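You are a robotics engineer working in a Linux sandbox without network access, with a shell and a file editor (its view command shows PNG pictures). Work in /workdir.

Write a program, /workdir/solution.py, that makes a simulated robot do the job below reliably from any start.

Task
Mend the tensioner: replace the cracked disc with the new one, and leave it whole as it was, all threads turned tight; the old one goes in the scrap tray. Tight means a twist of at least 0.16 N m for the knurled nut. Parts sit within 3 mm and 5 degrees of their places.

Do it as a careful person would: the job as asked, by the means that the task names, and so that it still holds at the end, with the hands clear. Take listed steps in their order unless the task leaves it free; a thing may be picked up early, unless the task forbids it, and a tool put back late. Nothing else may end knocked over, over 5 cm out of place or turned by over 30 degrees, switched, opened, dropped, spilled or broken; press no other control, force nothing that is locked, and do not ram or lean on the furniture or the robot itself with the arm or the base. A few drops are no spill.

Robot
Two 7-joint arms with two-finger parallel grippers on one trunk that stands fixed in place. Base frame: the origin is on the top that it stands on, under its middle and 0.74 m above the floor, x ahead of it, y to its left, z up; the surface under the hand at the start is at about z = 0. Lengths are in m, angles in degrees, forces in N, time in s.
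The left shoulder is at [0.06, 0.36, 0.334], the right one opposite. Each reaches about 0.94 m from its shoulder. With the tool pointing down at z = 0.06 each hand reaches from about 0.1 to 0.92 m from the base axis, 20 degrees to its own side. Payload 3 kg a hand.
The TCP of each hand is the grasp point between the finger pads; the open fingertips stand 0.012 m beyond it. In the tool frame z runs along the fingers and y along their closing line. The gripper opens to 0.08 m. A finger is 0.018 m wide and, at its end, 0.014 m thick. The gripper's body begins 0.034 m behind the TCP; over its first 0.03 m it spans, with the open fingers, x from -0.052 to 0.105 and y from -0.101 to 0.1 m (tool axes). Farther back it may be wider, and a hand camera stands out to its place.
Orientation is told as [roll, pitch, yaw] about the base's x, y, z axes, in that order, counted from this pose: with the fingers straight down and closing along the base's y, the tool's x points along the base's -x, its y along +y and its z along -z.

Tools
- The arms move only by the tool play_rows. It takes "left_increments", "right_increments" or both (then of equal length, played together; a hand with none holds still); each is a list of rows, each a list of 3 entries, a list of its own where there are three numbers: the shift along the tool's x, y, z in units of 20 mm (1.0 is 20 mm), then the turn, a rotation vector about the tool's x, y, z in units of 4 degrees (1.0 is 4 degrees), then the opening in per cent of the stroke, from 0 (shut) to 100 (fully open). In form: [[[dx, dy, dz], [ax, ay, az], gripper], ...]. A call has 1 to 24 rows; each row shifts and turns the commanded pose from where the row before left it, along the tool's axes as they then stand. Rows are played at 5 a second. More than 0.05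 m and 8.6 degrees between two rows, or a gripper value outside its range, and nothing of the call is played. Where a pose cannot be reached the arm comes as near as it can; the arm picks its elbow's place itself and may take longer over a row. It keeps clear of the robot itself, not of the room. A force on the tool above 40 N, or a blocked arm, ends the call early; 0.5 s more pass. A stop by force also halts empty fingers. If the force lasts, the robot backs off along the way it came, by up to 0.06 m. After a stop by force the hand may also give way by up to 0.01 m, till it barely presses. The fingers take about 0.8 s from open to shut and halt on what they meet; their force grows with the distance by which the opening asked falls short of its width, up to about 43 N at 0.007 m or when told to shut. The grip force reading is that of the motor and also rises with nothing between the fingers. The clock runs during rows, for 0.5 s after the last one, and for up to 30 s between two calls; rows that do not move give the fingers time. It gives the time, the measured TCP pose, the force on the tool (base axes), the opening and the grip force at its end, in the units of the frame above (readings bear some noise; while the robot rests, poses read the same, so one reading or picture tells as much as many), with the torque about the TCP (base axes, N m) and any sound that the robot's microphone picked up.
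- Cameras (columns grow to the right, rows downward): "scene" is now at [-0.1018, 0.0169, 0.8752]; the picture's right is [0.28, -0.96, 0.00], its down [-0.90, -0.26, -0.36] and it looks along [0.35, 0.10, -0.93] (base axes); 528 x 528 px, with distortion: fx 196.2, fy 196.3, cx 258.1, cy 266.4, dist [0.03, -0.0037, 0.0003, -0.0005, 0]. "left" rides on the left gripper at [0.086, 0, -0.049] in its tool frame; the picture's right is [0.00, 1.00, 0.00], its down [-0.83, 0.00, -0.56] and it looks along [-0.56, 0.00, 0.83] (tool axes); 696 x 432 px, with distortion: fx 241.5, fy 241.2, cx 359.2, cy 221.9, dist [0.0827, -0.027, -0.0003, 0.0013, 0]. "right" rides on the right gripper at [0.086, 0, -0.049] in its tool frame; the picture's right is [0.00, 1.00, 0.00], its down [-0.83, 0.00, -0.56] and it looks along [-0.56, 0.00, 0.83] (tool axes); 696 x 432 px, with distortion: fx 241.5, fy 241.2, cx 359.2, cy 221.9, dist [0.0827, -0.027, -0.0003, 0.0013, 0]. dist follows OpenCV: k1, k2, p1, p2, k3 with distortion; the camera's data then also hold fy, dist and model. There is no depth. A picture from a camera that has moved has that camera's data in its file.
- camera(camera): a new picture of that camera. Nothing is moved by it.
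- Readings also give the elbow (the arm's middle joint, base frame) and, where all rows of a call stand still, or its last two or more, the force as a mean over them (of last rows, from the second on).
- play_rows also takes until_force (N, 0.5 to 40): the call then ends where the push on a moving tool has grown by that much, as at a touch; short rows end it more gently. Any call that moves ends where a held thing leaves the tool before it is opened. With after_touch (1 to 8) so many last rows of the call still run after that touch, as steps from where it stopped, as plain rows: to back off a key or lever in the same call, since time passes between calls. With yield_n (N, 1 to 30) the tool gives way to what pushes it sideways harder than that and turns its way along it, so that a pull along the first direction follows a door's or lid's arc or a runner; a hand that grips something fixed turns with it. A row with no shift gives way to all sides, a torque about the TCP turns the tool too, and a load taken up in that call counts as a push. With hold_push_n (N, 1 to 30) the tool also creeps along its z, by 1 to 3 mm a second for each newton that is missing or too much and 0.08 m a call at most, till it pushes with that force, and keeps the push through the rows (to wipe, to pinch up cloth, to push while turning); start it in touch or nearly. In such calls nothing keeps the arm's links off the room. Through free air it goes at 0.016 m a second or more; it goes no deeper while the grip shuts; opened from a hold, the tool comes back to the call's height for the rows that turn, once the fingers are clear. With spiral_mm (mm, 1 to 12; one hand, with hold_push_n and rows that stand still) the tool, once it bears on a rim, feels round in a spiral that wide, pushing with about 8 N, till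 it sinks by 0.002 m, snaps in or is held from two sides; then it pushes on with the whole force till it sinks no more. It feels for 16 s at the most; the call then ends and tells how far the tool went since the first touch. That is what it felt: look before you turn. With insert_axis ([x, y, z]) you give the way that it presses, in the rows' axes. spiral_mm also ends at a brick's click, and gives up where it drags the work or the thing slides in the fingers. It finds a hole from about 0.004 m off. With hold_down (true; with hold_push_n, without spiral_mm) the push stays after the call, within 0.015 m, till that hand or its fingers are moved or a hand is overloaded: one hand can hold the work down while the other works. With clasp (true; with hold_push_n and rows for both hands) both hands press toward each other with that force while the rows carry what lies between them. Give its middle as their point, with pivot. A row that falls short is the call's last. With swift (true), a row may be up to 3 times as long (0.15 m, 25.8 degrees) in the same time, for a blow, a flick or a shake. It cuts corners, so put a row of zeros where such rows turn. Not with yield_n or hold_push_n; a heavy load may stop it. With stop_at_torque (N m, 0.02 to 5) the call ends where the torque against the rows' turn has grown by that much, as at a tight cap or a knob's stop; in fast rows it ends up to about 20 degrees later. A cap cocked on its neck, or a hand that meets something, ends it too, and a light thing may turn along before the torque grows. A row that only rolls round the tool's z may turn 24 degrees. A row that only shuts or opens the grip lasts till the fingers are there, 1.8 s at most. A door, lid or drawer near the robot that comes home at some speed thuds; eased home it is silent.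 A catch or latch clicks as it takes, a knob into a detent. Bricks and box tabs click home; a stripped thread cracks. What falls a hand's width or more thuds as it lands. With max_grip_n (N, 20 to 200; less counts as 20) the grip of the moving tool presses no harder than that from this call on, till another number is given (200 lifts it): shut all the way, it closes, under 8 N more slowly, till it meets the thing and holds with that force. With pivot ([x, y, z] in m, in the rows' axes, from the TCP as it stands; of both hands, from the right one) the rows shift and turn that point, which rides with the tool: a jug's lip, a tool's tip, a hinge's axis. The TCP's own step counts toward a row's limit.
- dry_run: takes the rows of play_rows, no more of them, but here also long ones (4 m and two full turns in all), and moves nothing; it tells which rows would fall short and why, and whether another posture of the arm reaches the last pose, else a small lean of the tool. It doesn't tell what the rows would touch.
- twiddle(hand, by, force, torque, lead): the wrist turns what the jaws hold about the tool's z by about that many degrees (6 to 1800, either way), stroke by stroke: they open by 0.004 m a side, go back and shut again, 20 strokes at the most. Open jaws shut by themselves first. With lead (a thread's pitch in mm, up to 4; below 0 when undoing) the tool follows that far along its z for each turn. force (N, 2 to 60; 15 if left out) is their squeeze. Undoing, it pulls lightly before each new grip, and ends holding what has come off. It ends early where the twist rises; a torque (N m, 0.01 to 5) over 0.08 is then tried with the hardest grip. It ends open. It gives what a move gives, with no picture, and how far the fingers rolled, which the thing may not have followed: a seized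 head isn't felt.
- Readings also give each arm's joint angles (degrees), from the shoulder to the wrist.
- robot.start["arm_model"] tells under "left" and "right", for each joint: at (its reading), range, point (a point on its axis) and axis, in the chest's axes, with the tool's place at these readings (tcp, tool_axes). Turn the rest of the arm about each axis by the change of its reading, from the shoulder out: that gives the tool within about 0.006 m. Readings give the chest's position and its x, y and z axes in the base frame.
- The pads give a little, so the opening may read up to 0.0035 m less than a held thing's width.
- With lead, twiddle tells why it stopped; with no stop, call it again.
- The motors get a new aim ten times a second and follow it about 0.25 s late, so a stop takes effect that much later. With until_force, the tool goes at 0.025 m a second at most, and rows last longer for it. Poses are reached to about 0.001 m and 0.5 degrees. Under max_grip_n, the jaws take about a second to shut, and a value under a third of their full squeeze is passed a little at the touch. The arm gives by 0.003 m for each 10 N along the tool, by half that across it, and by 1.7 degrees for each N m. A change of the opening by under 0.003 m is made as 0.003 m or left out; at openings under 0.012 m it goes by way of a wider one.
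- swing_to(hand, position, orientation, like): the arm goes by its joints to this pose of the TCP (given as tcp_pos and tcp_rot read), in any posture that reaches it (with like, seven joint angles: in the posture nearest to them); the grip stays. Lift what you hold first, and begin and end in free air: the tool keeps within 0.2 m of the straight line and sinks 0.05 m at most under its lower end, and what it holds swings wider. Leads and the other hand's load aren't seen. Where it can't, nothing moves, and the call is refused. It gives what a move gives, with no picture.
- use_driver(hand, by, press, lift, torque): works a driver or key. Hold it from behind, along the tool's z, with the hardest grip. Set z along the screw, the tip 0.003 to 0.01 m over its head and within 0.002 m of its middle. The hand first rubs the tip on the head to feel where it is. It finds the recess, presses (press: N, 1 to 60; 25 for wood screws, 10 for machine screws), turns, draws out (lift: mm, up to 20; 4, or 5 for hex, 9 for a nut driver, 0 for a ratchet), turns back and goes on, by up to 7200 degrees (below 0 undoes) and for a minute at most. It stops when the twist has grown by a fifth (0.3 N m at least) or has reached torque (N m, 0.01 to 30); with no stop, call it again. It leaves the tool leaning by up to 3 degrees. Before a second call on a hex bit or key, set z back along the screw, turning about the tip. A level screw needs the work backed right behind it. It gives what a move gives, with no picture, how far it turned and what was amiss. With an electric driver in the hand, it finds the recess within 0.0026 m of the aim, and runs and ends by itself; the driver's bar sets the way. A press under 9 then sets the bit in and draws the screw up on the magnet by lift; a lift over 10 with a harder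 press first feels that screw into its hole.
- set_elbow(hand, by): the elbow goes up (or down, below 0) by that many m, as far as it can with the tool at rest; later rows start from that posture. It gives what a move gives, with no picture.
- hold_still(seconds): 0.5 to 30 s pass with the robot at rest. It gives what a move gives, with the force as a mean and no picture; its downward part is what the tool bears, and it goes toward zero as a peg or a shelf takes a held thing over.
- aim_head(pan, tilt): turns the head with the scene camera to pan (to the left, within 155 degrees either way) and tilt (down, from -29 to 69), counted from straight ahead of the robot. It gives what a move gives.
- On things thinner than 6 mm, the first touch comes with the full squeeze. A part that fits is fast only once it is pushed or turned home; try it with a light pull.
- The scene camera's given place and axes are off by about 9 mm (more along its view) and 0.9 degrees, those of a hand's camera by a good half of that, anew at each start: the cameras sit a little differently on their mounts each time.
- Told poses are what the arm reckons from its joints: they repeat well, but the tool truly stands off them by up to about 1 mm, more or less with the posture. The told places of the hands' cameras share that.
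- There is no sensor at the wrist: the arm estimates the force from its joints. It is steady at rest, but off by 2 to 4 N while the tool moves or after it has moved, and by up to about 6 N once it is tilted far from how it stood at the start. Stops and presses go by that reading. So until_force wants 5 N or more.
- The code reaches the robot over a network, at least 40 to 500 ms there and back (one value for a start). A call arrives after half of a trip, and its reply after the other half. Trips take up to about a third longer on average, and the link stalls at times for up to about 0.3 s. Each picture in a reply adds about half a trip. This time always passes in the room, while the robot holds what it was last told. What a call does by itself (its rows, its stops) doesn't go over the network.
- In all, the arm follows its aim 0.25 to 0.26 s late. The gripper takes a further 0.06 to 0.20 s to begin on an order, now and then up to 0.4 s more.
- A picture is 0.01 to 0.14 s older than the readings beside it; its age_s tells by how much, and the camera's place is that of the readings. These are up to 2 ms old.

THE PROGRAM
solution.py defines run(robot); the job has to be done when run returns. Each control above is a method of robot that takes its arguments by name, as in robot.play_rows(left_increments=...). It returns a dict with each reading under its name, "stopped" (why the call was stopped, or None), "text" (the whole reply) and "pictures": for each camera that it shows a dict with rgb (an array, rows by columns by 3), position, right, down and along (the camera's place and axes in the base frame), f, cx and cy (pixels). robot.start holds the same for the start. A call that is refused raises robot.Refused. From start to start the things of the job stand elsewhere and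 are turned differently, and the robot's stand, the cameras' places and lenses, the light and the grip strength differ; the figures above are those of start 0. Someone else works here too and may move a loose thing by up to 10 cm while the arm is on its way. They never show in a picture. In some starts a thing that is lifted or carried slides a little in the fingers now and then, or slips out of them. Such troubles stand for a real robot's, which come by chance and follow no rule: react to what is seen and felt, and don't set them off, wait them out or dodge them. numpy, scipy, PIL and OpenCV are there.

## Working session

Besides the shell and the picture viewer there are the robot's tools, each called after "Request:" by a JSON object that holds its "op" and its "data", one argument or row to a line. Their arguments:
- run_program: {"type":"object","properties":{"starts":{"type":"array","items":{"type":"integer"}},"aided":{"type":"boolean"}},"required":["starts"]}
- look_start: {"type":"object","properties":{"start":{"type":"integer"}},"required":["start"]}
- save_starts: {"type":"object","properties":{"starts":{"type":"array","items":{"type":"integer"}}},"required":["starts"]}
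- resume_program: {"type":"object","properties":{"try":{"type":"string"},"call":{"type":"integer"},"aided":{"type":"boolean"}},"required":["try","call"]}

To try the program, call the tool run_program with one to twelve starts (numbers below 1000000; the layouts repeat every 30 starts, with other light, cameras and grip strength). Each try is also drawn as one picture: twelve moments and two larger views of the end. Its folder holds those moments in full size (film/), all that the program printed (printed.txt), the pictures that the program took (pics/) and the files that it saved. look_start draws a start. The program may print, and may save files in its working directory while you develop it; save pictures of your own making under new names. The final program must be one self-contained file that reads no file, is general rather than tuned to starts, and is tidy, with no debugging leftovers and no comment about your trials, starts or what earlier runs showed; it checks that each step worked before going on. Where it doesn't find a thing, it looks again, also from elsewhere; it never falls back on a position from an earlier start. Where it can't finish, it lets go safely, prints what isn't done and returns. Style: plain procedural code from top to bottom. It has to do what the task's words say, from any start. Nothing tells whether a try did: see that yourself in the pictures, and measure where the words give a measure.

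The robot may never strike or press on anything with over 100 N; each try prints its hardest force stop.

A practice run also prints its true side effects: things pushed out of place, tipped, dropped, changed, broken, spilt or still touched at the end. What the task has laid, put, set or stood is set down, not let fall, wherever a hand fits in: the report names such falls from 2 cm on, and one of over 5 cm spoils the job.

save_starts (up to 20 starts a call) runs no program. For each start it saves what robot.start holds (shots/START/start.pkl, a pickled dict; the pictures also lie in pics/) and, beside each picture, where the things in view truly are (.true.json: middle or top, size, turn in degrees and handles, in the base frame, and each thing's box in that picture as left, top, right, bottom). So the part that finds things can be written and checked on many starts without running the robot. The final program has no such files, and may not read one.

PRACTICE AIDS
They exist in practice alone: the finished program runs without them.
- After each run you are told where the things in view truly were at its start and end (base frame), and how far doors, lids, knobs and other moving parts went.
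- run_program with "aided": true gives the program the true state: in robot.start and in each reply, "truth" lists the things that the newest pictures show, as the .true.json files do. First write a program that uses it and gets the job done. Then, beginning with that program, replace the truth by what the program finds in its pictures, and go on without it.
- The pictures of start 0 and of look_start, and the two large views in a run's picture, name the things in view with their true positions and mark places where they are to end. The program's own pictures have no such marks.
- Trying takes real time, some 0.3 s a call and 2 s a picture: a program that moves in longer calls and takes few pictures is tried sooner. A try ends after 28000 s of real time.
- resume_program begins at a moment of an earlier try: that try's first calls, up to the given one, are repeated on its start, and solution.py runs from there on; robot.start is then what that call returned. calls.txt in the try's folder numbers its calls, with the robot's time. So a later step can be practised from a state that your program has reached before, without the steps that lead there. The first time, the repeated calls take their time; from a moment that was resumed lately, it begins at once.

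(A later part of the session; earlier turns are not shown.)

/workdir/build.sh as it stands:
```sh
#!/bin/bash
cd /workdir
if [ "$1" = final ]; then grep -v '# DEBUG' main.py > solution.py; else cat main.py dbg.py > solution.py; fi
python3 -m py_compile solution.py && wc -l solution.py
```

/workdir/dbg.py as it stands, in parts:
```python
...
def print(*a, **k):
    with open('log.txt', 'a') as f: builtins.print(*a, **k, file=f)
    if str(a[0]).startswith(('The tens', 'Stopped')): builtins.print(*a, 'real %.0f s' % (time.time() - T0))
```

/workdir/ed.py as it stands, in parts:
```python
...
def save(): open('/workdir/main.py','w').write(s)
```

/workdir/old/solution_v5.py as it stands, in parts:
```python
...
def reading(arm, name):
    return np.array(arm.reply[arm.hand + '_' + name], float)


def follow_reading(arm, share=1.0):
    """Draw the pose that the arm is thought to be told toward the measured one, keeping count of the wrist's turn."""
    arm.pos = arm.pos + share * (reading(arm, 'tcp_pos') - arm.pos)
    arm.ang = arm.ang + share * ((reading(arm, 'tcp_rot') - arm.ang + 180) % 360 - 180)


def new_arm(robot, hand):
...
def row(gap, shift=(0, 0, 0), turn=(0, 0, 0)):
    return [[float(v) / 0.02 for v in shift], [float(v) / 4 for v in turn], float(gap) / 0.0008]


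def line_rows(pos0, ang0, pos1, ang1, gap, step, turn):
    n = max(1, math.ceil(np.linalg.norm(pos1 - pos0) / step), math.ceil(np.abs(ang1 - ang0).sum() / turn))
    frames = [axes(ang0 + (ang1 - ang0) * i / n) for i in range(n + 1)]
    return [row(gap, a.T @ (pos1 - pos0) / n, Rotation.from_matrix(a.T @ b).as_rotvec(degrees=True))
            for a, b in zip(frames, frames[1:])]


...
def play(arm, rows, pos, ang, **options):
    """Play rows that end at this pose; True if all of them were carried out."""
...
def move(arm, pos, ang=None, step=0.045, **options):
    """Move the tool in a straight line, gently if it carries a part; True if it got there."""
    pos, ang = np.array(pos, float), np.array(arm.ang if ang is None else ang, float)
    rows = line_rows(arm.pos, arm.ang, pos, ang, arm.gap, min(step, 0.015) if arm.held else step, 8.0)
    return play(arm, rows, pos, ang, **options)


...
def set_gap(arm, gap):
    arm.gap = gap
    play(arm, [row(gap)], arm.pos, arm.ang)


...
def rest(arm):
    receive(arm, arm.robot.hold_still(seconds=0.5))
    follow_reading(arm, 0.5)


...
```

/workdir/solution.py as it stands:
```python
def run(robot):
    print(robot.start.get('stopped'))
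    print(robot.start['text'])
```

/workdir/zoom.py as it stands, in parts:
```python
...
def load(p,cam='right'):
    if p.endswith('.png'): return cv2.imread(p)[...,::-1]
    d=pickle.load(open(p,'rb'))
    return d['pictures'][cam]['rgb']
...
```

Request:
{"op": "resume_program", "data": {
  "try": "037_start50",
  "call": 219
}}

```text
start 50: the program ran to its end; ended at 352 s after 0 calls; force stops 1, the hardest at 606 N; side effects: tensioner weight is still touched; picture: runs/038_start50/film.png
truly, at the start (base frame, m): tensioner base middle [0.323, -0.054, 0.043], turned -131.0 degrees; disc middle [0.348, -0.215, 0.014], turned 128.0 degrees; brass weight middle [0.323, -0.054, 0.064], turned -131.0 degrees; knurled nut middle [0.323, -0.054, 0.081], turned -131.0 degrees; cracked disc middle [0.323, -0.054, 0.05], turned -131.0 degrees; scrap tin top [0.276, 0.179, 0.004], turned -109.0 degrees; tensioner leaflet middle [0.527, -0.061, 0.133], turned -89.0 degrees; tensioner parts board middle [0.258, -0.261, 0.008], turned -110.0 degrees; scrap tray middle [0.276, 0.179, 0.013], turned -109.0 degrees
truly, at the end (base frame, m): tensioner base middle [0.324, -0.052, 0.043], turned -131.0 degrees; seat plate middle [0.324, -0.051, 0.04], turned -156.0 degrees; disc middle [0.323, -0.052, 0.051], turned 128.0 degrees; brass weight middle [0.323, -0.051, 0.071], turned -135.0 degrees; knurled nut middle [0.184, -0.045, 0.008], turned -136.0 degrees; cracked disc middle [0.275, 0.177, 0.01], turned -139.0 degrees; scrap tin top [0.276, 0.179, 0.004], turned -109.0 degrees; tensioner leaflet middle [0.527, -0.061, 0.133], turned -89.0 degrees; tensioner parts board middle [0.258, -0.261, 0.008], turned -110.0 degrees; scrap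 tray middle [0.276, 0.179, 0.013], turned -109.0 degrees
stopped in row 17 (right hand): the force on the tool changed by as much as was asked; the commanded pose now lies on the row's line, as far along as the tool got
clock: 351.9
left_tcp_pos: [0.42, 0.5601, 0.3504]
left_tcp_rot: [-0.2, 0.1, 0.0]
left_force: [0.1, -1.4, -0.7]
left_torque: [0.05, -0.18, 0.0]
left_width: 0.0547
left_grasp_force: 0.1
left_joint angles: [-28.6, -24.5, -0.4, 141.1, -0.1, 63.5, -29.0]
left_elbow: [0.0111, 0.334, 0.656]
right_tcp_pos: [0.3233, -0.0514, 0.0789]
right_tcp_rot: [-0.4, -0.1, 0.0]
right_force: [1.0, 0.4, -1.3]
right_torque: [0.09, -0.07, 0.04]
right_width: 0.0327
right_grasp_force: 23.9
right_joint angles: [46.9, 9.3, 2.3, 154.5, -2.5, 16.4, 51.6]
right_elbow: [0.1482, -0.2611, 0.6322]
right joints allow a turn about the tool's z of: [110.0, -300.0]
chest position: [0.0001, -0.0, 0.3338]
chest axes: [[1.0, 0.0, 0.0], [0.0, 1.0, 0.0], [0.0, 0.0, 1.0]]
head pan, tilt: [-7.2, 56.7]
stops so far: 1, the hardest at 606 N
stopped in row 17 (right hand): the force on the tool changed by as much as was asked; the commanded pose now lies on the row's line, as far along as the tool got
```

Request:
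{"op": "resume_program", "data": {
  "try": "037_start50",
  "call": 218
}}

```text
start 50: the program ran to its end; ended at 348 s after 0 calls; force stops 1, the hardest at 606 N; side effects: tensioner weight is still touched; picture: runs/039_start50/film.png
truly, at the start (base frame, m): tensioner base middle [0.323, -0.054, 0.043], turned -131.0 degrees; disc middle [0.348, -0.215, 0.014], turned 128.0 degrees; brass weight middle [0.323, -0.054, 0.064], turned -131.0 degrees; knurled nut middle [0.323, -0.054, 0.081], turned -131.0 degrees; cracked disc middle [0.323, -0.054, 0.05], turned -131.0 degrees; scrap tin top [0.276, 0.179, 0.004], turned -109.0 degrees; tensioner leaflet middle [0.527, -0.061, 0.133], turned -89.0 degrees; tensioner parts board middle [0.258, -0.261, 0.008], turned -110.0 degrees; scrap tray middle [0.276, 0.179, 0.013], turned -109.0 degrees
truly, at the end (base frame, m): tensioner base middle [0.324, -0.052, 0.043], turned -131.0 degrees; seat plate middle [0.324, -0.051, 0.04], turned -156.0 degrees; disc middle [0.323, -0.052, 0.051], turned 128.0 degrees; brass weight middle [0.322, -0.052, 0.099], turned -135.0 degrees; knurled nut middle [0.184, -0.045, 0.008], turned -136.0 degrees; cracked disc middle [0.275, 0.177, 0.01], turned -139.0 degrees; scrap tin top [0.276, 0.179, 0.004], turned -109.0 degrees; tensioner leaflet middle [0.527, -0.061, 0.133], turned -89.0 degrees; tensioner parts board middle [0.258, -0.261, 0.008], turned -110.0 degrees; scrap tray middle [0.276, 0.179, 0.013], turned -109.0 degrees
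None
clock: 348.0
left_tcp_pos: [0.42, 0.56, 0.3504]
left_tcp_rot: [-0.1, 0.1, 0.0]
left_force: [0.2, -1.4, -0.8]
left_torque: [0.06, -0.17, 0.0]
left_width: 0.0547
left_grasp_force: 0.0
left_joint angles: [-28.6, -24.5, -0.4, 141.1, -0.1, 63.5, -29.0]
left_elbow: [0.011, 0.334, 0.6561]
right_tcp_pos: [0.3222, -0.0513, 0.1074]
right_tcp_rot: [-0.4, -0.1, 0.0]
right_force: [-0.6, 0.5, -0.9]
right_torque: [-0.07, -0.11, -0.04]
right_width: 0.0327
right_grasp_force: 23.5
right_joint angles: [46.9, 3.8, 2.6, 155.2, -1.4, 21.2, 50.9]
right_elbow: [0.1281, -0.2821, 0.6441]
right joints allow a turn about the tool's z of: [70.0, -260.0]
chest position: [0.0001, -0.0, 0.3338]
chest axes: [[1.0, 0.0, 0.0], [0.0, 1.0, 0.0], [0.0, 0.0, 1.0]]
head pan, tilt: [-7.2, 56.7]
stops so far: 1, the hardest at 606 N
```

```bash
cd /workdir && cp old/solution_v5.py solution.py && python3 - <<'E'
import json, numpy as np, cv2, glob, importlib.util
from types import SimpleNamespace
from PIL import Image
spec=importlib.util.spec_from_file_location('s','old/solution_v5.py'); s=importlib.util.module_from_spec(spec); spec.loader.exec_module(s)
print(json.load(open(glob.glob('runs/037_start50/pics/074_right*.json')[0])))
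for n in ['024_left','027_left','031_left','056_right','059_right','063_right','074_right','107_right','123_right','136_right','152_right','165_right','213_left','223_left','253_right','262_right','328_left','335_left','371_left']:
    j=json.load(open(glob.glob('runs/037_start50/pics/%s*.json'%n)[0]))
    fr=np.array([j[a] for a in ('right','down','along')]).T
    tcp=np.array(j['position'])-fr@s.CAMERA_MOUNT
    print(n, np.round(tcp*1000,1))
E
```

```text
{'position': [0.238, -0.0535, 0.1735], 'right': [0.0019, 1.0, 0.0013], 'down': [0.8273, -0.0023, 0.5618], 'along': [0.5618, -0.0, -0.8273], 'f': 241.5, 'cx': 359.2, 'cy': 221.9, 'fy': 241.2, 'dist': [0.0827, -0.027, -0.0003, 0.0013, 0], 'model': 'radial', 'age_s': 0.132}
024_left [319.2 -56.2 124.6]
027_left [319.9 -56.2 124.8]
031_left [319.9 -55.9 124.4]
056_right [315.8 -57.1 124.8]
059_right [315.6 -57.2 124.8]
063_right [315.5 -57.3 124.8]
074_right [324.  -53.6 124.4]
107_right [323.9 -53.4 124.3]
123_right [324.2 -53.4 124.4]
136_right [327.  -51.2 124.8]
152_right [324.  -50.5 125. ]
165_right [324.3 -50.4 124.6]
213_left [325.2 -51.7 126. ]
223_left [324.7 -51.5 124.9]
253_right [324.3 -50.6 125.2]
262_right [323.3 -50.4 124.7]
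328_left [323.7 -51.8 125.4]
335_left [325.4 -51.4 125.2]
371_left [324.6 -51.5 124.6]
```

```bash
cd /workdir && cat > solution.py <<'E'
def run(robot):
    print('\n'.join(l for l in robot.start['text'].split('\n') if not l.startswith(('left', 'chest', 'head'))))
E
```

```text
(no output)
```

Request:
{"op": "resume_program", "data": {
  "try": "037_start50",
  "call": 104
}}

```text
start 50: the program ran to its end; ended at 194 s after 0 calls; force stops 0; side effects: none; picture: runs/040_start50/film.png
truly, at the start (base frame, m): tensioner base middle [0.323, -0.054, 0.043], turned -131.0 degrees; disc middle [0.348, -0.215, 0.014], turned 128.0 degrees; brass weight middle [0.323, -0.054, 0.064], turned -131.0 degrees; knurled nut middle [0.323, -0.054, 0.081], turned -131.0 degrees; cracked disc middle [0.323, -0.054, 0.05], turned -131.0 degrees; scrap tin top [0.276, 0.179, 0.004], turned -109.0 degrees; tensioner leaflet middle [0.527, -0.061, 0.133], turned -89.0 degrees; tensioner parts board middle [0.258, -0.261, 0.008], turned -110.0 degrees; scrap tray middle [0.276, 0.179, 0.013], turned -109.0 degrees
truly, at the end (base frame, m): tensioner base middle [0.323, -0.054, 0.043], turned -131.0 degrees; seat plate middle [0.323, -0.054, 0.039], turned -131.0 degrees; disc middle [0.348, -0.215, 0.014], turned 128.0 degrees; brass weight middle [0.323, -0.054, 0.064], turned -131.0 degrees; knurled nut middle [0.184, -0.045, 0.008], turned -136.0 degrees; cracked disc middle [0.323, -0.054, 0.05], turned -131.0 degrees; scrap tin top [0.276, 0.179, 0.004], turned -109.0 degrees; tensioner leaflet middle [0.527, -0.061, 0.133], turned -89.0 degrees; tensioner parts board middle [0.258, -0.261, 0.008], turned -110.0 degrees; scrap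 tray middle [0.276, 0.179, 0.013], turned -109.0 degrees
clock: 193.8
right_tcp_pos: [0.3228, -0.0532, 0.0722]
right_tcp_rot: [0.0, 0.2, 0.1]
right_force: [0.2, -0.6, 0.3]
right_torque: [0.01, -0.1, 0.0]
right_width: 0.0457
right_grasp_force: 0.0
right_joint angles: [-74.0, -18.0, 131.8, 152.1, 41.2, 20.6, 19.7]
right_elbow: [0.0781, -0.1991, 0.6181]
right joints allow a turn about the tool's z of: [120.0, -250.0]
```

Request:
{"op": "resume_program", "data": {
  "try": "037_start50",
  "call": 107
}}

```text
start 50: the program ran to its end; ended at 198 s after 0 calls; force stops 1, the hardest at 606 N; side effects: tensioner weight is still touched; picture: runs/041_start50/film.png
truly, at the start (base frame, m): tensioner base middle [0.323, -0.054, 0.043], turned -131.0 degrees; disc middle [0.348, -0.215, 0.014], turned 128.0 degrees; brass weight middle [0.323, -0.054, 0.064], turned -131.0 degrees; knurled nut middle [0.323, -0.054, 0.081], turned -131.0 degrees; cracked disc middle [0.323, -0.054, 0.05], turned -131.0 degrees; scrap tin top [0.276, 0.179, 0.004], turned -109.0 degrees; tensioner leaflet middle [0.527, -0.061, 0.133], turned -89.0 degrees; tensioner parts board middle [0.258, -0.261, 0.008], turned -110.0 degrees; scrap tray middle [0.276, 0.179, 0.013], turned -109.0 degrees
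truly, at the end (base frame, m): tensioner base middle [0.324, -0.052, 0.043], turned -131.0 degrees; seat plate middle [0.324, -0.052, 0.04], turned -156.0 degrees; disc middle [0.348, -0.215, 0.014], turned 128.0 degrees; brass weight middle [0.324, -0.052, 0.074], turned -134.0 degrees; knurled nut middle [0.184, -0.045, 0.008], turned -136.0 degrees; cracked disc middle [0.324, -0.052, 0.051], turned -156.0 degrees; scrap tin top [0.276, 0.179, 0.004], turned -109.0 degrees; tensioner leaflet middle [0.527, -0.061, 0.133], turned -89.0 degrees; tensioner parts board middle [0.258, -0.261, 0.008], turned -110.0 degrees; scrap tray middle [0.276, 0.179, 0.013], turned -109.0 degrees
clock: 198.1
right_tcp_pos: [0.3265, -0.0516, 0.0841]
right_tcp_rot: [0.8, -0.1, -0.1]
right_force: [-3.5, -0.3, -2.3]
right_torque: [-0.15, 0.17, 0.04]
right_width: 0.0327
right_grasp_force: 22.4
right_joint angles: [-71.5, -15.8, 128.1, 152.7, 38.2, 20.8, 21.6]
right_elbow: [0.0791, -0.2111, 0.6241]
right joints allow a turn about the tool's z of: [120.0, -250.0]
stops so far: 1, the hardest at 606 N
```

Request:
{"op": "resume_program", "data": {
  "try": "037_start50",
  "call": 108
}}

```text
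start 50: the program ran to its end; ended at 199 s after 0 calls; force stops 1, the hardest at 606 N; side effects: none; picture: runs/042_start50/film.png
truly, at the start (base frame, m): tensioner base middle [0.323, -0.054, 0.043], turned -131.0 degrees; disc middle [0.348, -0.215, 0.014], turned 128.0 degrees; brass weight middle [0.323, -0.054, 0.064], turned -131.0 degrees; knurled nut middle [0.323, -0.054, 0.081], turned -131.0 degrees; cracked disc middle [0.323, -0.054, 0.05], turned -131.0 degrees; scrap tin top [0.276, 0.179, 0.004], turned -109.0 degrees; tensioner leaflet middle [0.527, -0.061, 0.133], turned -89.0 degrees; tensioner parts board middle [0.258, -0.261, 0.008], turned -110.0 degrees; scrap tray middle [0.276, 0.179, 0.013], turned -109.0 degrees
truly, at the end (base frame, m): tensioner base middle [0.324, -0.052, 0.043], turned -131.0 degrees; seat plate middle [0.324, -0.052, 0.039], turned -156.0 degrees; disc middle [0.348, -0.215, 0.014], turned 128.0 degrees; brass weight middle [0.324, -0.051, 0.064], turned -135.0 degrees; knurled nut middle [0.184, -0.045, 0.008], turned -136.0 degrees; cracked disc middle [0.324, -0.052, 0.05], turned -156.0 degrees; scrap tin top [0.276, 0.179, 0.004], turned -109.0 degrees; tensioner leaflet middle [0.527, -0.061, 0.133], turned -89.0 degrees; tensioner parts board middle [0.258, -0.261, 0.008], turned -110.0 degrees; scrap tray middle [0.276, 0.179, 0.013], turned -109.0 degrees
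clock: 199.3
right_tcp_pos: [0.3271, -0.0513, 0.1196]
right_tcp_rot: [0.8, -0.3, -0.1]
right_force: [-0.2, 0.3, 0.4]
right_torque: [-0.06, -0.01, 0.01]
right_width: 0.0269
right_grasp_force: 0.0
right_joint angles: [-54.0, -7.5, 106.7, 154.8, 19.1, 23.3, 35.5]
right_elbow: [0.0861, -0.2611, 0.6441]
right joints allow a turn about the tool's z of: [110.0, -250.0]
stops so far: 1, the hardest at 606 N
stopped in row 4 (right hand): the held thing left the tool; the commanded pose is now the measured one
```

```bash
cd /workdir && cat solution.py
```

```text
def run(robot):
    print('\n'.join(l for l in robot.start['text'].split('\n') if not l.startswith(('left', 'chest', 'head'))))
```

Request:
{"op": "resume_program", "data": {
  "try": "037_start50",
  "call": 105
}}

```text
start 50: the program ran to its end; ended at 196 s after 0 calls; force stops 1, the hardest at 606 N; side effects: tensioner weight is still touched; picture: runs/043_start50/film.png
truly, at the start (base frame, m): tensioner base middle [0.323, -0.054, 0.043], turned -131.0 degrees; disc middle [0.348, -0.215, 0.014], turned 128.0 degrees; brass weight middle [0.323, -0.054, 0.064], turned -131.0 degrees; knurled nut middle [0.323, -0.054, 0.081], turned -131.0 degrees; cracked disc middle [0.323, -0.054, 0.05], turned -131.0 degrees; scrap tin top [0.276, 0.179, 0.004], turned -109.0 degrees; tensioner leaflet middle [0.527, -0.061, 0.133], turned -89.0 degrees; tensioner parts board middle [0.258, -0.261, 0.008], turned -110.0 degrees; scrap tray middle [0.276, 0.179, 0.013], turned -109.0 degrees
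truly, at the end (base frame, m): tensioner base middle [0.324, -0.052, 0.043], turned -131.0 degrees; seat plate middle [0.324, -0.052, 0.04], turned -156.0 degrees; disc middle [0.348, -0.215, 0.014], turned 128.0 degrees; brass weight middle [0.324, -0.051, 0.066], turned -134.0 degrees; knurled nut middle [0.184, -0.045, 0.008], turned -136.0 degrees; cracked disc middle [0.324, -0.052, 0.051], turned -156.0 degrees; scrap tin top [0.276, 0.179, 0.004], turned -109.0 degrees; tensioner leaflet middle [0.527, -0.061, 0.133], turned -89.0 degrees; tensioner parts board middle [0.258, -0.261, 0.008], turned -110.0 degrees; scrap tray middle [0.276, 0.179, 0.013], turned -109.0 degrees
clock: 195.6
right_tcp_pos: [0.3264, -0.0516, 0.0757]
right_tcp_rot: [0.8, -0.2, -0.1]
right_force: [-0.6, 0.4, -1.2]
right_mean force: [0.14, -1.12, 1.17]
right_torque: [-0.13, 0.01, -0.07]
right_width: 0.0327
right_grasp_force: 23.1
right_joint angles: [-74.2, -17.4, 131.5, 152.1, 41.4, 20.1, 19.3]
right_elbow: [0.0792, -0.2018, 0.6188]
right joints allow a turn about the tool's z of: [120.0, -250.0]
stops so far: 1, the hardest at 606 N
stopped in row 1 (right hand): the force on the tool passed its limit at 606 N (the readings are from after the stop); the commanded pose is now the measured one
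```

Request:
{"op": "resume_program", "data": {
  "try": "037_start50",
  "call": 106
}}

```text
start 50: the program ran to its end; ended at 197 s after 0 calls; force stops 1, the hardest at 606 N; side effects: tensioner weight is still touched; picture: runs/044_start50/film.png
truly, at the start (base frame, m): tensioner base middle [0.323, -0.054, 0.043], turned -131.0 degrees; disc middle [0.348, -0.215, 0.014], turned 128.0 degrees; brass weight middle [0.323, -0.054, 0.064], turned -131.0 degrees; knurled nut middle [0.323, -0.054, 0.081], turned -131.0 degrees; cracked disc middle [0.323, -0.054, 0.05], turned -131.0 degrees; scrap tin top [0.276, 0.179, 0.004], turned -109.0 degrees; tensioner leaflet middle [0.527, -0.061, 0.133], turned -89.0 degrees; tensioner parts board middle [0.258, -0.261, 0.008], turned -110.0 degrees; scrap tray middle [0.276, 0.179, 0.013], turned -109.0 degrees
truly, at the end (base frame, m): tensioner base middle [0.324, -0.052, 0.043], turned -131.0 degrees; seat plate middle [0.324, -0.052, 0.04], turned -156.0 degrees; disc middle [0.348, -0.215, 0.014], turned 128.0 degrees; brass weight middle [0.324, -0.051, 0.066], turned -134.0 degrees; knurled nut middle [0.184, -0.045, 0.008], turned -136.0 degrees; cracked disc middle [0.324, -0.052, 0.051], turned -156.0 degrees; scrap tin top [0.276, 0.179, 0.004], turned -109.0 degrees; tensioner leaflet middle [0.527, -0.061, 0.133], turned -89.0 degrees; tensioner parts board middle [0.258, -0.261, 0.008], turned -110.0 degrees; scrap tray middle [0.276, 0.179, 0.013], turned -109.0 degrees
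clock: 196.7
right_tcp_pos: [0.3264, -0.0516, 0.0757]
right_tcp_rot: [0.8, -0.2, -0.1]
right_force: [-1.0, -0.3, -1.1]
right_mean force: [-0.77, -0.1, -1.01]
right_torque: [-0.14, 0.03, -0.08]
right_width: 0.0327
right_grasp_force: 23.0
right_joint angles: [-74.2, -17.4, 131.5, 152.1, 41.4, 20.2, 19.3]
right_elbow: [0.0792, -0.2018, 0.6188]
stops so far: 1, the hardest at 606 N
```

```bash
cd /workdir && cat > exp_grip.py <<'E'


def run(robot):
    import time
    t0 = time.time()
    arm = new_arm(robot, 'right')
    arm.gap = 0.046
    home = reading(arm, 'tcp_pos')
    rng = np.random.default_rng(1)
    for i in range(120):
        off = np.zeros(3) if i < 3 else rng.uniform(-1, 1, 3) * (0.0015, 0.0012, 0.001)
        if i:
            rows = [row(0.046)] + line_rows(arm.pos, arm.ang, home + off, np.zeros(3), 0.046, 0.01, 8)
            play(arm, rows, home + off, np.zeros(3))
            follow_reading(arm, 0.5)
        before = reading(arm, 'tcp_pos')
        set_gap(arm, 0.027)
        r = arm.reply
        jump = reading(arm, 'tcp_pos') - before
        if r['stopped'] or np.linalg.norm(jump) > 0.001 or i % 20 == 0:
            print(i, np.round((before - home) * 1000, 1), 'jump', np.round(jump * 1000, 1), r['right_width'], r['right_force'], str(r['stopped'])[:80], round(time.time() - t0))
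    set_gap(arm, 0.046)
    print(arm.reply['text'][-200:])
E
cat old/solution_v5.py exp_grip.py > solution.py
```

```text
(no output)
```

Request:
{"op": "resume_program", "data": {
  "try": "037_start50",
  "call": 104
}}

```text
start 50: the program ran to its end; ended at 476 s after 240 calls; force stops 1, the hardest at 606 N; side effects: none; picture: runs/045_start50/film.png
truly, at the start (base frame, m): tensioner base middle [0.323, -0.054, 0.043], turned -131.0 degrees; disc middle [0.348, -0.215, 0.014], turned 128.0 degrees; brass weight middle [0.323, -0.054, 0.064], turned -131.0 degrees; knurled nut middle [0.323, -0.054, 0.081], turned -131.0 degrees; cracked disc middle [0.323, -0.054, 0.05], turned -131.0 degrees; scrap tin top [0.276, 0.179, 0.004], turned -109.0 degrees; tensioner leaflet middle [0.527, -0.061, 0.133], turned -89.0 degrees; tensioner parts board middle [0.258, -0.261, 0.008], turned -110.0 degrees; scrap tray middle [0.276, 0.179, 0.013], turned -109.0 degrees
truly, at the end (base frame, m): tensioner base middle [0.324, -0.053, 0.043], turned -131.0 degrees; seat plate middle [0.324, -0.053, 0.039], turned -157.0 degrees; disc middle [0.348, -0.215, 0.014], turned 128.0 degrees; brass weight middle [0.324, -0.053, 0.064], turned -135.0 degrees; knurled nut middle [0.184, -0.045, 0.008], turned -136.0 degrees; cracked disc middle [0.324, -0.053, 0.05], turned -157.0 degrees; scrap tin top [0.276, 0.179, 0.004], turned -109.0 degrees; tensioner leaflet middle [0.527, -0.061, 0.133], turned -89.0 degrees; tensioner parts board middle [0.258, -0.261, 0.008], turned -110.0 degrees; scrap tray middle [0.276, 0.179, 0.013], turned -109.0 degrees
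0 [0. 0. 0.] jump [3.4 1.7 3.6] 0.0327 [-0.6, 0.4, -1.2] stopped in row 1 (right hand): the force on the tool passed its limit at 606 N ( 9
1 [ 1.1 -0.3  0. ] jump [-0.1  1.   0.2] 0.0326 [1.2, 3.5, -0.5] None 18
17 [ 0.1 -1.1  0.4] jump [0.1 1.  0.2] 0.0326 [0.6, 0.3, 1.8] None 155
20 [ 0.9 -0.9  0.6] jump [-0.1  0.1  0. ] 0.0326 [-0.1, 0.0, 0.2] None 179
24 [0.  0.9 0.2] jump [ 1.3 -0.4 -0.5] 0.0327 [1.2, -1.6, -0.3] None 212
40 [-0.8 -0.4 -0.2] jump [-0.1  0.   0.1] 0.0326 [1.1, 0.4, 0.2] None 361
60 [-0.4  0.4  0.1] jump [-0.1  0.   0.1] 0.0326 [-1.0, 0.5, 1.1] None 540
63 [ 0.9 -0.8 -1. ] jump [0.3 0.4 1.2] 0.0326 [-1.2, -0.1, 3.9] None 574
66 [ 0.   1.2 -0.2] jump [ 1.2 -0.8 -0.1] 0.0327 [0.6, -1.6, 0.8] None 603
80 [-0.4 -1.   1.1] jump [0.1 0.2 0.1] 0.0327 [-0.1, -0.3, -0.2] None 744
85 [-0.6 -1.5  0.5] jump [-0.5  0.7  0.6] 0.0327 [0.1, 1.1, -0.3] None 800
98 [0.1 0.1 0.7] jump [0.4 0.5 1. ] 0.0326 [-1.5, -1.4, 4.7] None 937
100 [-1.4 -1.5  1.4] jump [0.  0.4 0. ] 0.0326 [-0.4, 1.0, 0.4] None 959
108 [ 1.5 -0.2 -0.7] jump [ 0.2 -0.2  1.5] 0.0326 [0.1, 1.3, 0.2] None 1039
115 [ 1.  -0.9  0.2] jump [ 0.2 -0.1  1.4] 0.0326 [-0.5, 0.5, 1.7] None 1105
e tool's z of: [120.0, -250.0]
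chest position: [0.0001, -0.0, 0.3338]
chest axes: [[1.0, 0.0, 0.0], [0.0, 1.0, 0.0], [0.0, 0.0, 1.0]]
head pan, tilt: [-7.2, 56.7]
stops so far: 1, the hardest at 606 N
```

```bash
cd /workdir && cat > exp_grip1.py <<'E'


def run(robot):
    arm = new_arm(robot, 'right')
    arm.gap = 0.046
    home = reading(arm, 'tcp_pos')
    if MODE == 'wait':
        rest(arm)
    if any(OFF):
        move(arm, home + np.array(OFF) / 1000, np.zeros(3))
    before = reading(arm, 'tcp_pos')
    if MODE == 'soft':
        arm.gap = 0.0
        play(arm, [row(0.0)], arm.pos, arm.ang, max_grip_n=20)
    elif MODE == 'steps':
        for g in (0.041, 0.037, 0.0335, 0.030, 0.027):
            set_gap(arm, g)
            if arm.reply['stopped']:
                break
    else:
        set_gap(arm, 0.027)
    r = arm.reply
    jump = reading(arm, 'tcp_pos') - before
    print(MODE, OFF, np.round((before - home) * 1000, 1), 'jump', np.round(jump * 1000, 1), r['right_width'], r['right_grasp_force'], r['right_force'], str(r['stopped'])[:80])
E
cat > mk.sh <<'E'
#!/bin/bash
cd /workdir; (cat old/solution_v5.py; echo "MODE='$1'; OFF=($2)"; cat exp_grip1.py) > solution.py
E
chmod +x mk.sh; ./mk.sh wait 0,0,0
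```

```text
(no output)
```

Request:
{"op": "resume_program", "data": {
  "try": "037_start50",
  "call": 104
}}

```text
start 50: the program ran to its end; ended at 196 s after 2 calls; force stops 0; side effects: tensioner weight is still touched; picture: runs/046_start50/film.png
truly, at the start (base frame, m): tensioner base middle [0.323, -0.054, 0.043], turned -131.0 degrees; disc middle [0.348, -0.215, 0.014], turned 128.0 degrees; brass weight middle [0.323, -0.054, 0.064], turned -131.0 degrees; knurled nut middle [0.323, -0.054, 0.081], turned -131.0 degrees; cracked disc middle [0.323, -0.054, 0.05], turned -131.0 degrees; scrap tin top [0.276, 0.179, 0.004], turned -109.0 degrees; tensioner leaflet middle [0.527, -0.061, 0.133], turned -89.0 degrees; tensioner parts board middle [0.258, -0.261, 0.008], turned -110.0 degrees; scrap tray middle [0.276, 0.179, 0.013], turned -109.0 degrees
truly, at the end (base frame, m): tensioner base middle [0.323, -0.054, 0.043], turned -131.0 degrees; seat plate middle [0.323, -0.054, 0.04], turned -132.0 degrees; disc middle [0.348, -0.215, 0.014], turned 128.0 degrees; brass weight middle [0.323, -0.054, 0.064], turned -132.0 degrees; knurled nut middle [0.184, -0.045, 0.008], turned -136.0 degrees; cracked disc middle [0.323, -0.054, 0.051], turned -132.0 degrees; scrap tin top [0.276, 0.179, 0.004], turned -109.0 degrees; tensioner leaflet middle [0.527, -0.061, 0.133], turned -89.0 degrees; tensioner parts board middle [0.258, -0.261, 0.008], turned -110.0 degrees; scrap tray middle [0.276, 0.179, 0.013], turned -109.0 degrees
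wait (0, 0, 0) [0. 0. 0.] jump [-0.1 -0.2  0.1] 0.0328 23.0 [0.2, -0.4, 0.4] None
```

```bash
cd /workdir && ./mk.sh soft 0,0,0
```

```text
(no output)
```

Request:
{"op": "resume_program", "data": {
  "try": "037_start50",
  "call": 104
}}

```text
start 50: the program ran to its end; ended at 195 s after 1 calls; force stops 0; side effects: tensioner weight is still touched; picture: runs/047_start50/film.png
truly, at the start (base frame, m): tensioner base middle [0.323, -0.054, 0.043], turned -131.0 degrees; disc middle [0.348, -0.215, 0.014], turned 128.0 degrees; brass weight middle [0.323, -0.054, 0.064], turned -131.0 degrees; knurled nut middle [0.323, -0.054, 0.081], turned -131.0 degrees; cracked disc middle [0.323, -0.054, 0.05], turned -131.0 degrees; scrap tin top [0.276, 0.179, 0.004], turned -109.0 degrees; tensioner leaflet middle [0.527, -0.061, 0.133], turned -89.0 degrees; tensioner parts board middle [0.258, -0.261, 0.008], turned -110.0 degrees; scrap tray middle [0.276, 0.179, 0.013], turned -109.0 degrees
truly, at the end (base frame, m): tensioner base middle [0.323, -0.054, 0.043], turned -131.0 degrees; seat plate middle [0.323, -0.054, 0.04], turned -132.0 degrees; disc middle [0.348, -0.215, 0.014], turned 128.0 degrees; brass weight middle [0.323, -0.054, 0.064], turned -132.0 degrees; knurled nut middle [0.184, -0.045, 0.008], turned -136.0 degrees; cracked disc middle [0.323, -0.054, 0.051], turned -132.0 degrees; scrap tin top [0.276, 0.179, 0.004], turned -109.0 degrees; tensioner leaflet middle [0.527, -0.061, 0.133], turned -89.0 degrees; tensioner parts board middle [0.258, -0.261, 0.008], turned -110.0 degrees; scrap tray middle [0.276, 0.179, 0.013], turned -109.0 degrees
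soft (0, 0, 0) [0. 0. 0.] jump [ 0.  -0.3  0.1] 0.033 18.9 [0.1, -0.7, 0.3] None
```

```bash
cd /workdir && ./mk.sh steps 0,0,0
```

```text
(no output)
```

Request:
{"op": "resume_program", "data": {
  "try": "037_start50",
  "call": 104
}}

```text
start 50: the program ran to its end; ended at 200 s after 5 calls; force stops 0; side effects: tensioner weight is still touched; picture: runs/048_start50/film.png
truly, at the start (base frame, m): tensioner base middle [0.323, -0.054, 0.043], turned -131.0 degrees; disc middle [0.348, -0.215, 0.014], turned 128.0 degrees; brass weight middle [0.323, -0.054, 0.064], turned -131.0 degrees; knurled nut middle [0.323, -0.054, 0.081], turned -131.0 degrees; cracked disc middle [0.323, -0.054, 0.05], turned -131.0 degrees; scrap tin top [0.276, 0.179, 0.004], turned -109.0 degrees; tensioner leaflet middle [0.527, -0.061, 0.133], turned -89.0 degrees; tensioner parts board middle [0.258, -0.261, 0.008], turned -110.0 degrees; scrap tray middle [0.276, 0.179, 0.013], turned -109.0 degrees
truly, at the end (base frame, m): tensioner base middle [0.323, -0.054, 0.043], turned -131.0 degrees; seat plate middle [0.323, -0.054, 0.04], turned -132.0 degrees; disc middle [0.348, -0.215, 0.014], turned 128.0 degrees; brass weight middle [0.323, -0.054, 0.064], turned -132.0 degrees; knurled nut middle [0.184, -0.045, 0.008], turned -136.0 degrees; cracked disc middle [0.323, -0.054, 0.051], turned -132.0 degrees; scrap tin top [0.276, 0.179, 0.004], turned -109.0 degrees; tensioner leaflet middle [0.527, -0.061, 0.133], turned -89.0 degrees; tensioner parts board middle [0.258, -0.261, 0.008], turned -110.0 degrees; scrap tray middle [0.276, 0.179, 0.013], turned -109.0 degrees
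steps (0, 0, 0) [0. 0. 0.] jump [ 0.  -0.3  0. ] 0.033 23.3 [0.0, -0.4, 0.2] None
```

```bash
cd /workdir && ./mk.sh plain 0,0,0.5
```

```text
(no output)
```

Request:
{"op": "resume_program", "data": {
  "try": "037_start50",
  "call": 104
}}

```text
start 50: the program ran to its end; ended at 196 s after 2 calls; force stops 0; side effects: tensioner weight is still touched; picture: runs/049_start50/film.png
truly, at the start (base frame, m): tensioner base middle [0.323, -0.054, 0.043], turned -131.0 degrees; disc middle [0.348, -0.215, 0.014], turned 128.0 degrees; brass weight middle [0.323, -0.054, 0.064], turned -131.0 degrees; knurled nut middle [0.323, -0.054, 0.081], turned -131.0 degrees; cracked disc middle [0.323, -0.054, 0.05], turned -131.0 degrees; scrap tin top [0.276, 0.179, 0.004], turned -109.0 degrees; tensioner leaflet middle [0.527, -0.061, 0.133], turned -89.0 degrees; tensioner parts board middle [0.258, -0.261, 0.008], turned -110.0 degrees; scrap tray middle [0.276, 0.179, 0.013], turned -109.0 degrees
truly, at the end (base frame, m): tensioner base middle [0.323, -0.054, 0.043], turned -131.0 degrees; seat plate middle [0.323, -0.054, 0.04], turned -132.0 degrees; disc middle [0.348, -0.215, 0.014], turned 128.0 degrees; brass weight middle [0.324, -0.054, 0.064], turned -132.0 degrees; knurled nut middle [0.184, -0.045, 0.008], turned -136.0 degrees; cracked disc middle [0.323, -0.054, 0.051], turned -132.0 degrees; scrap tin top [0.276, 0.179, 0.004], turned -109.0 degrees; tensioner leaflet middle [0.527, -0.061, 0.133], turned -89.0 degrees; tensioner parts board middle [0.258, -0.261, 0.008], turned -110.0 degrees; scrap tray middle [0.276, 0.179, 0.013], turned -109.0 degrees
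plain (0, 0, 0.5) [ 0.  -0.1  0. ] jump [-0.2 -0.7  0. ] 0.0329 23.0 [0.2, -0.2, 0.7] None
```

```bash
cd /workdir && ./build.sh final && md5sum solution.py old/solution_v5.py && for s in $(seq 50 61); do echo "$s pics $(ls runs/037_start$s/pics/*.png | wc -l) calls $(wc -l < runs/037_start$s/calls.txt) $(cat runs/037_start$s/printed.txt | cut -c1-60)"; done
cat > mont.py <<'E'
import glob, sys
from PIL import Image, ImageDraw
run, a = sys.argv[1], int(sys.argv[2])
b = int(sys.argv[3]) if len(sys.argv) > 3 else None
fs = sorted(glob.glob('runs/%s/pics/*.png' % run))[a:b]
W, H, cols = 290, 180, 6
im = Image.new('RGB', (W * cols, H * ((len(fs) + cols - 1) // cols)))
for i, f in enumerate(fs):
    t = Image.open(f).convert('RGB').resize((W, H))
    ImageDraw.Draw(t).text((4, 4), f.split('/')[-1], fill=(255, 255, 0))
    im.paste(t, ((i % cols) * W, (i // cols) * H))
im.save('m_%s.png' % run)
E
python3 mont.py 037_start57 13; python3 mont.py 037_start58 13; python3 mont.py 037_start51 13
```

```text
1289 solution.py
7691035a38939d402efac1668e550f50  solution.py
7691035a38939d402efac1668e550f50  old/solution_v5.py
50 pics 46 calls 339 The tensioner is mended, its nut is tight, and the cracked d
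51 pics 42 calls 328 The tensioner is mended, its nut is tight, and the cracked d
52 pics 40 calls 303 The tensioner is mended, its nut is tight, and the cracked d
53 pics 40 calls 306 The tensioner is mended, its nut is tight, and the cracked d
54 pics 40 calls 294 The tensioner is mended, its nut is tight, and the cracked d
55 pics 39 calls 291 The tensioner is mended, its nut is tight, and the cracked d
56 pics 39 calls 302 The tensioner is mended, its nut is tight, and the cracked d
57 pics 60 calls 435 The tensioner is mended, its nut is tight, and the cracked d
58 pics 42 calls 350 The tensioner is mended, its nut is tight, and the cracked d
59 pics 40 calls 287 The tensioner is mended, its nut is tight, and the cracked d
60 pics 44 calls 318 The tensioner is mended, its nut is tight, and the cracked d
61 pics 39 calls 289 The tensioner is mended, its nut is tight, and the cracked d
```

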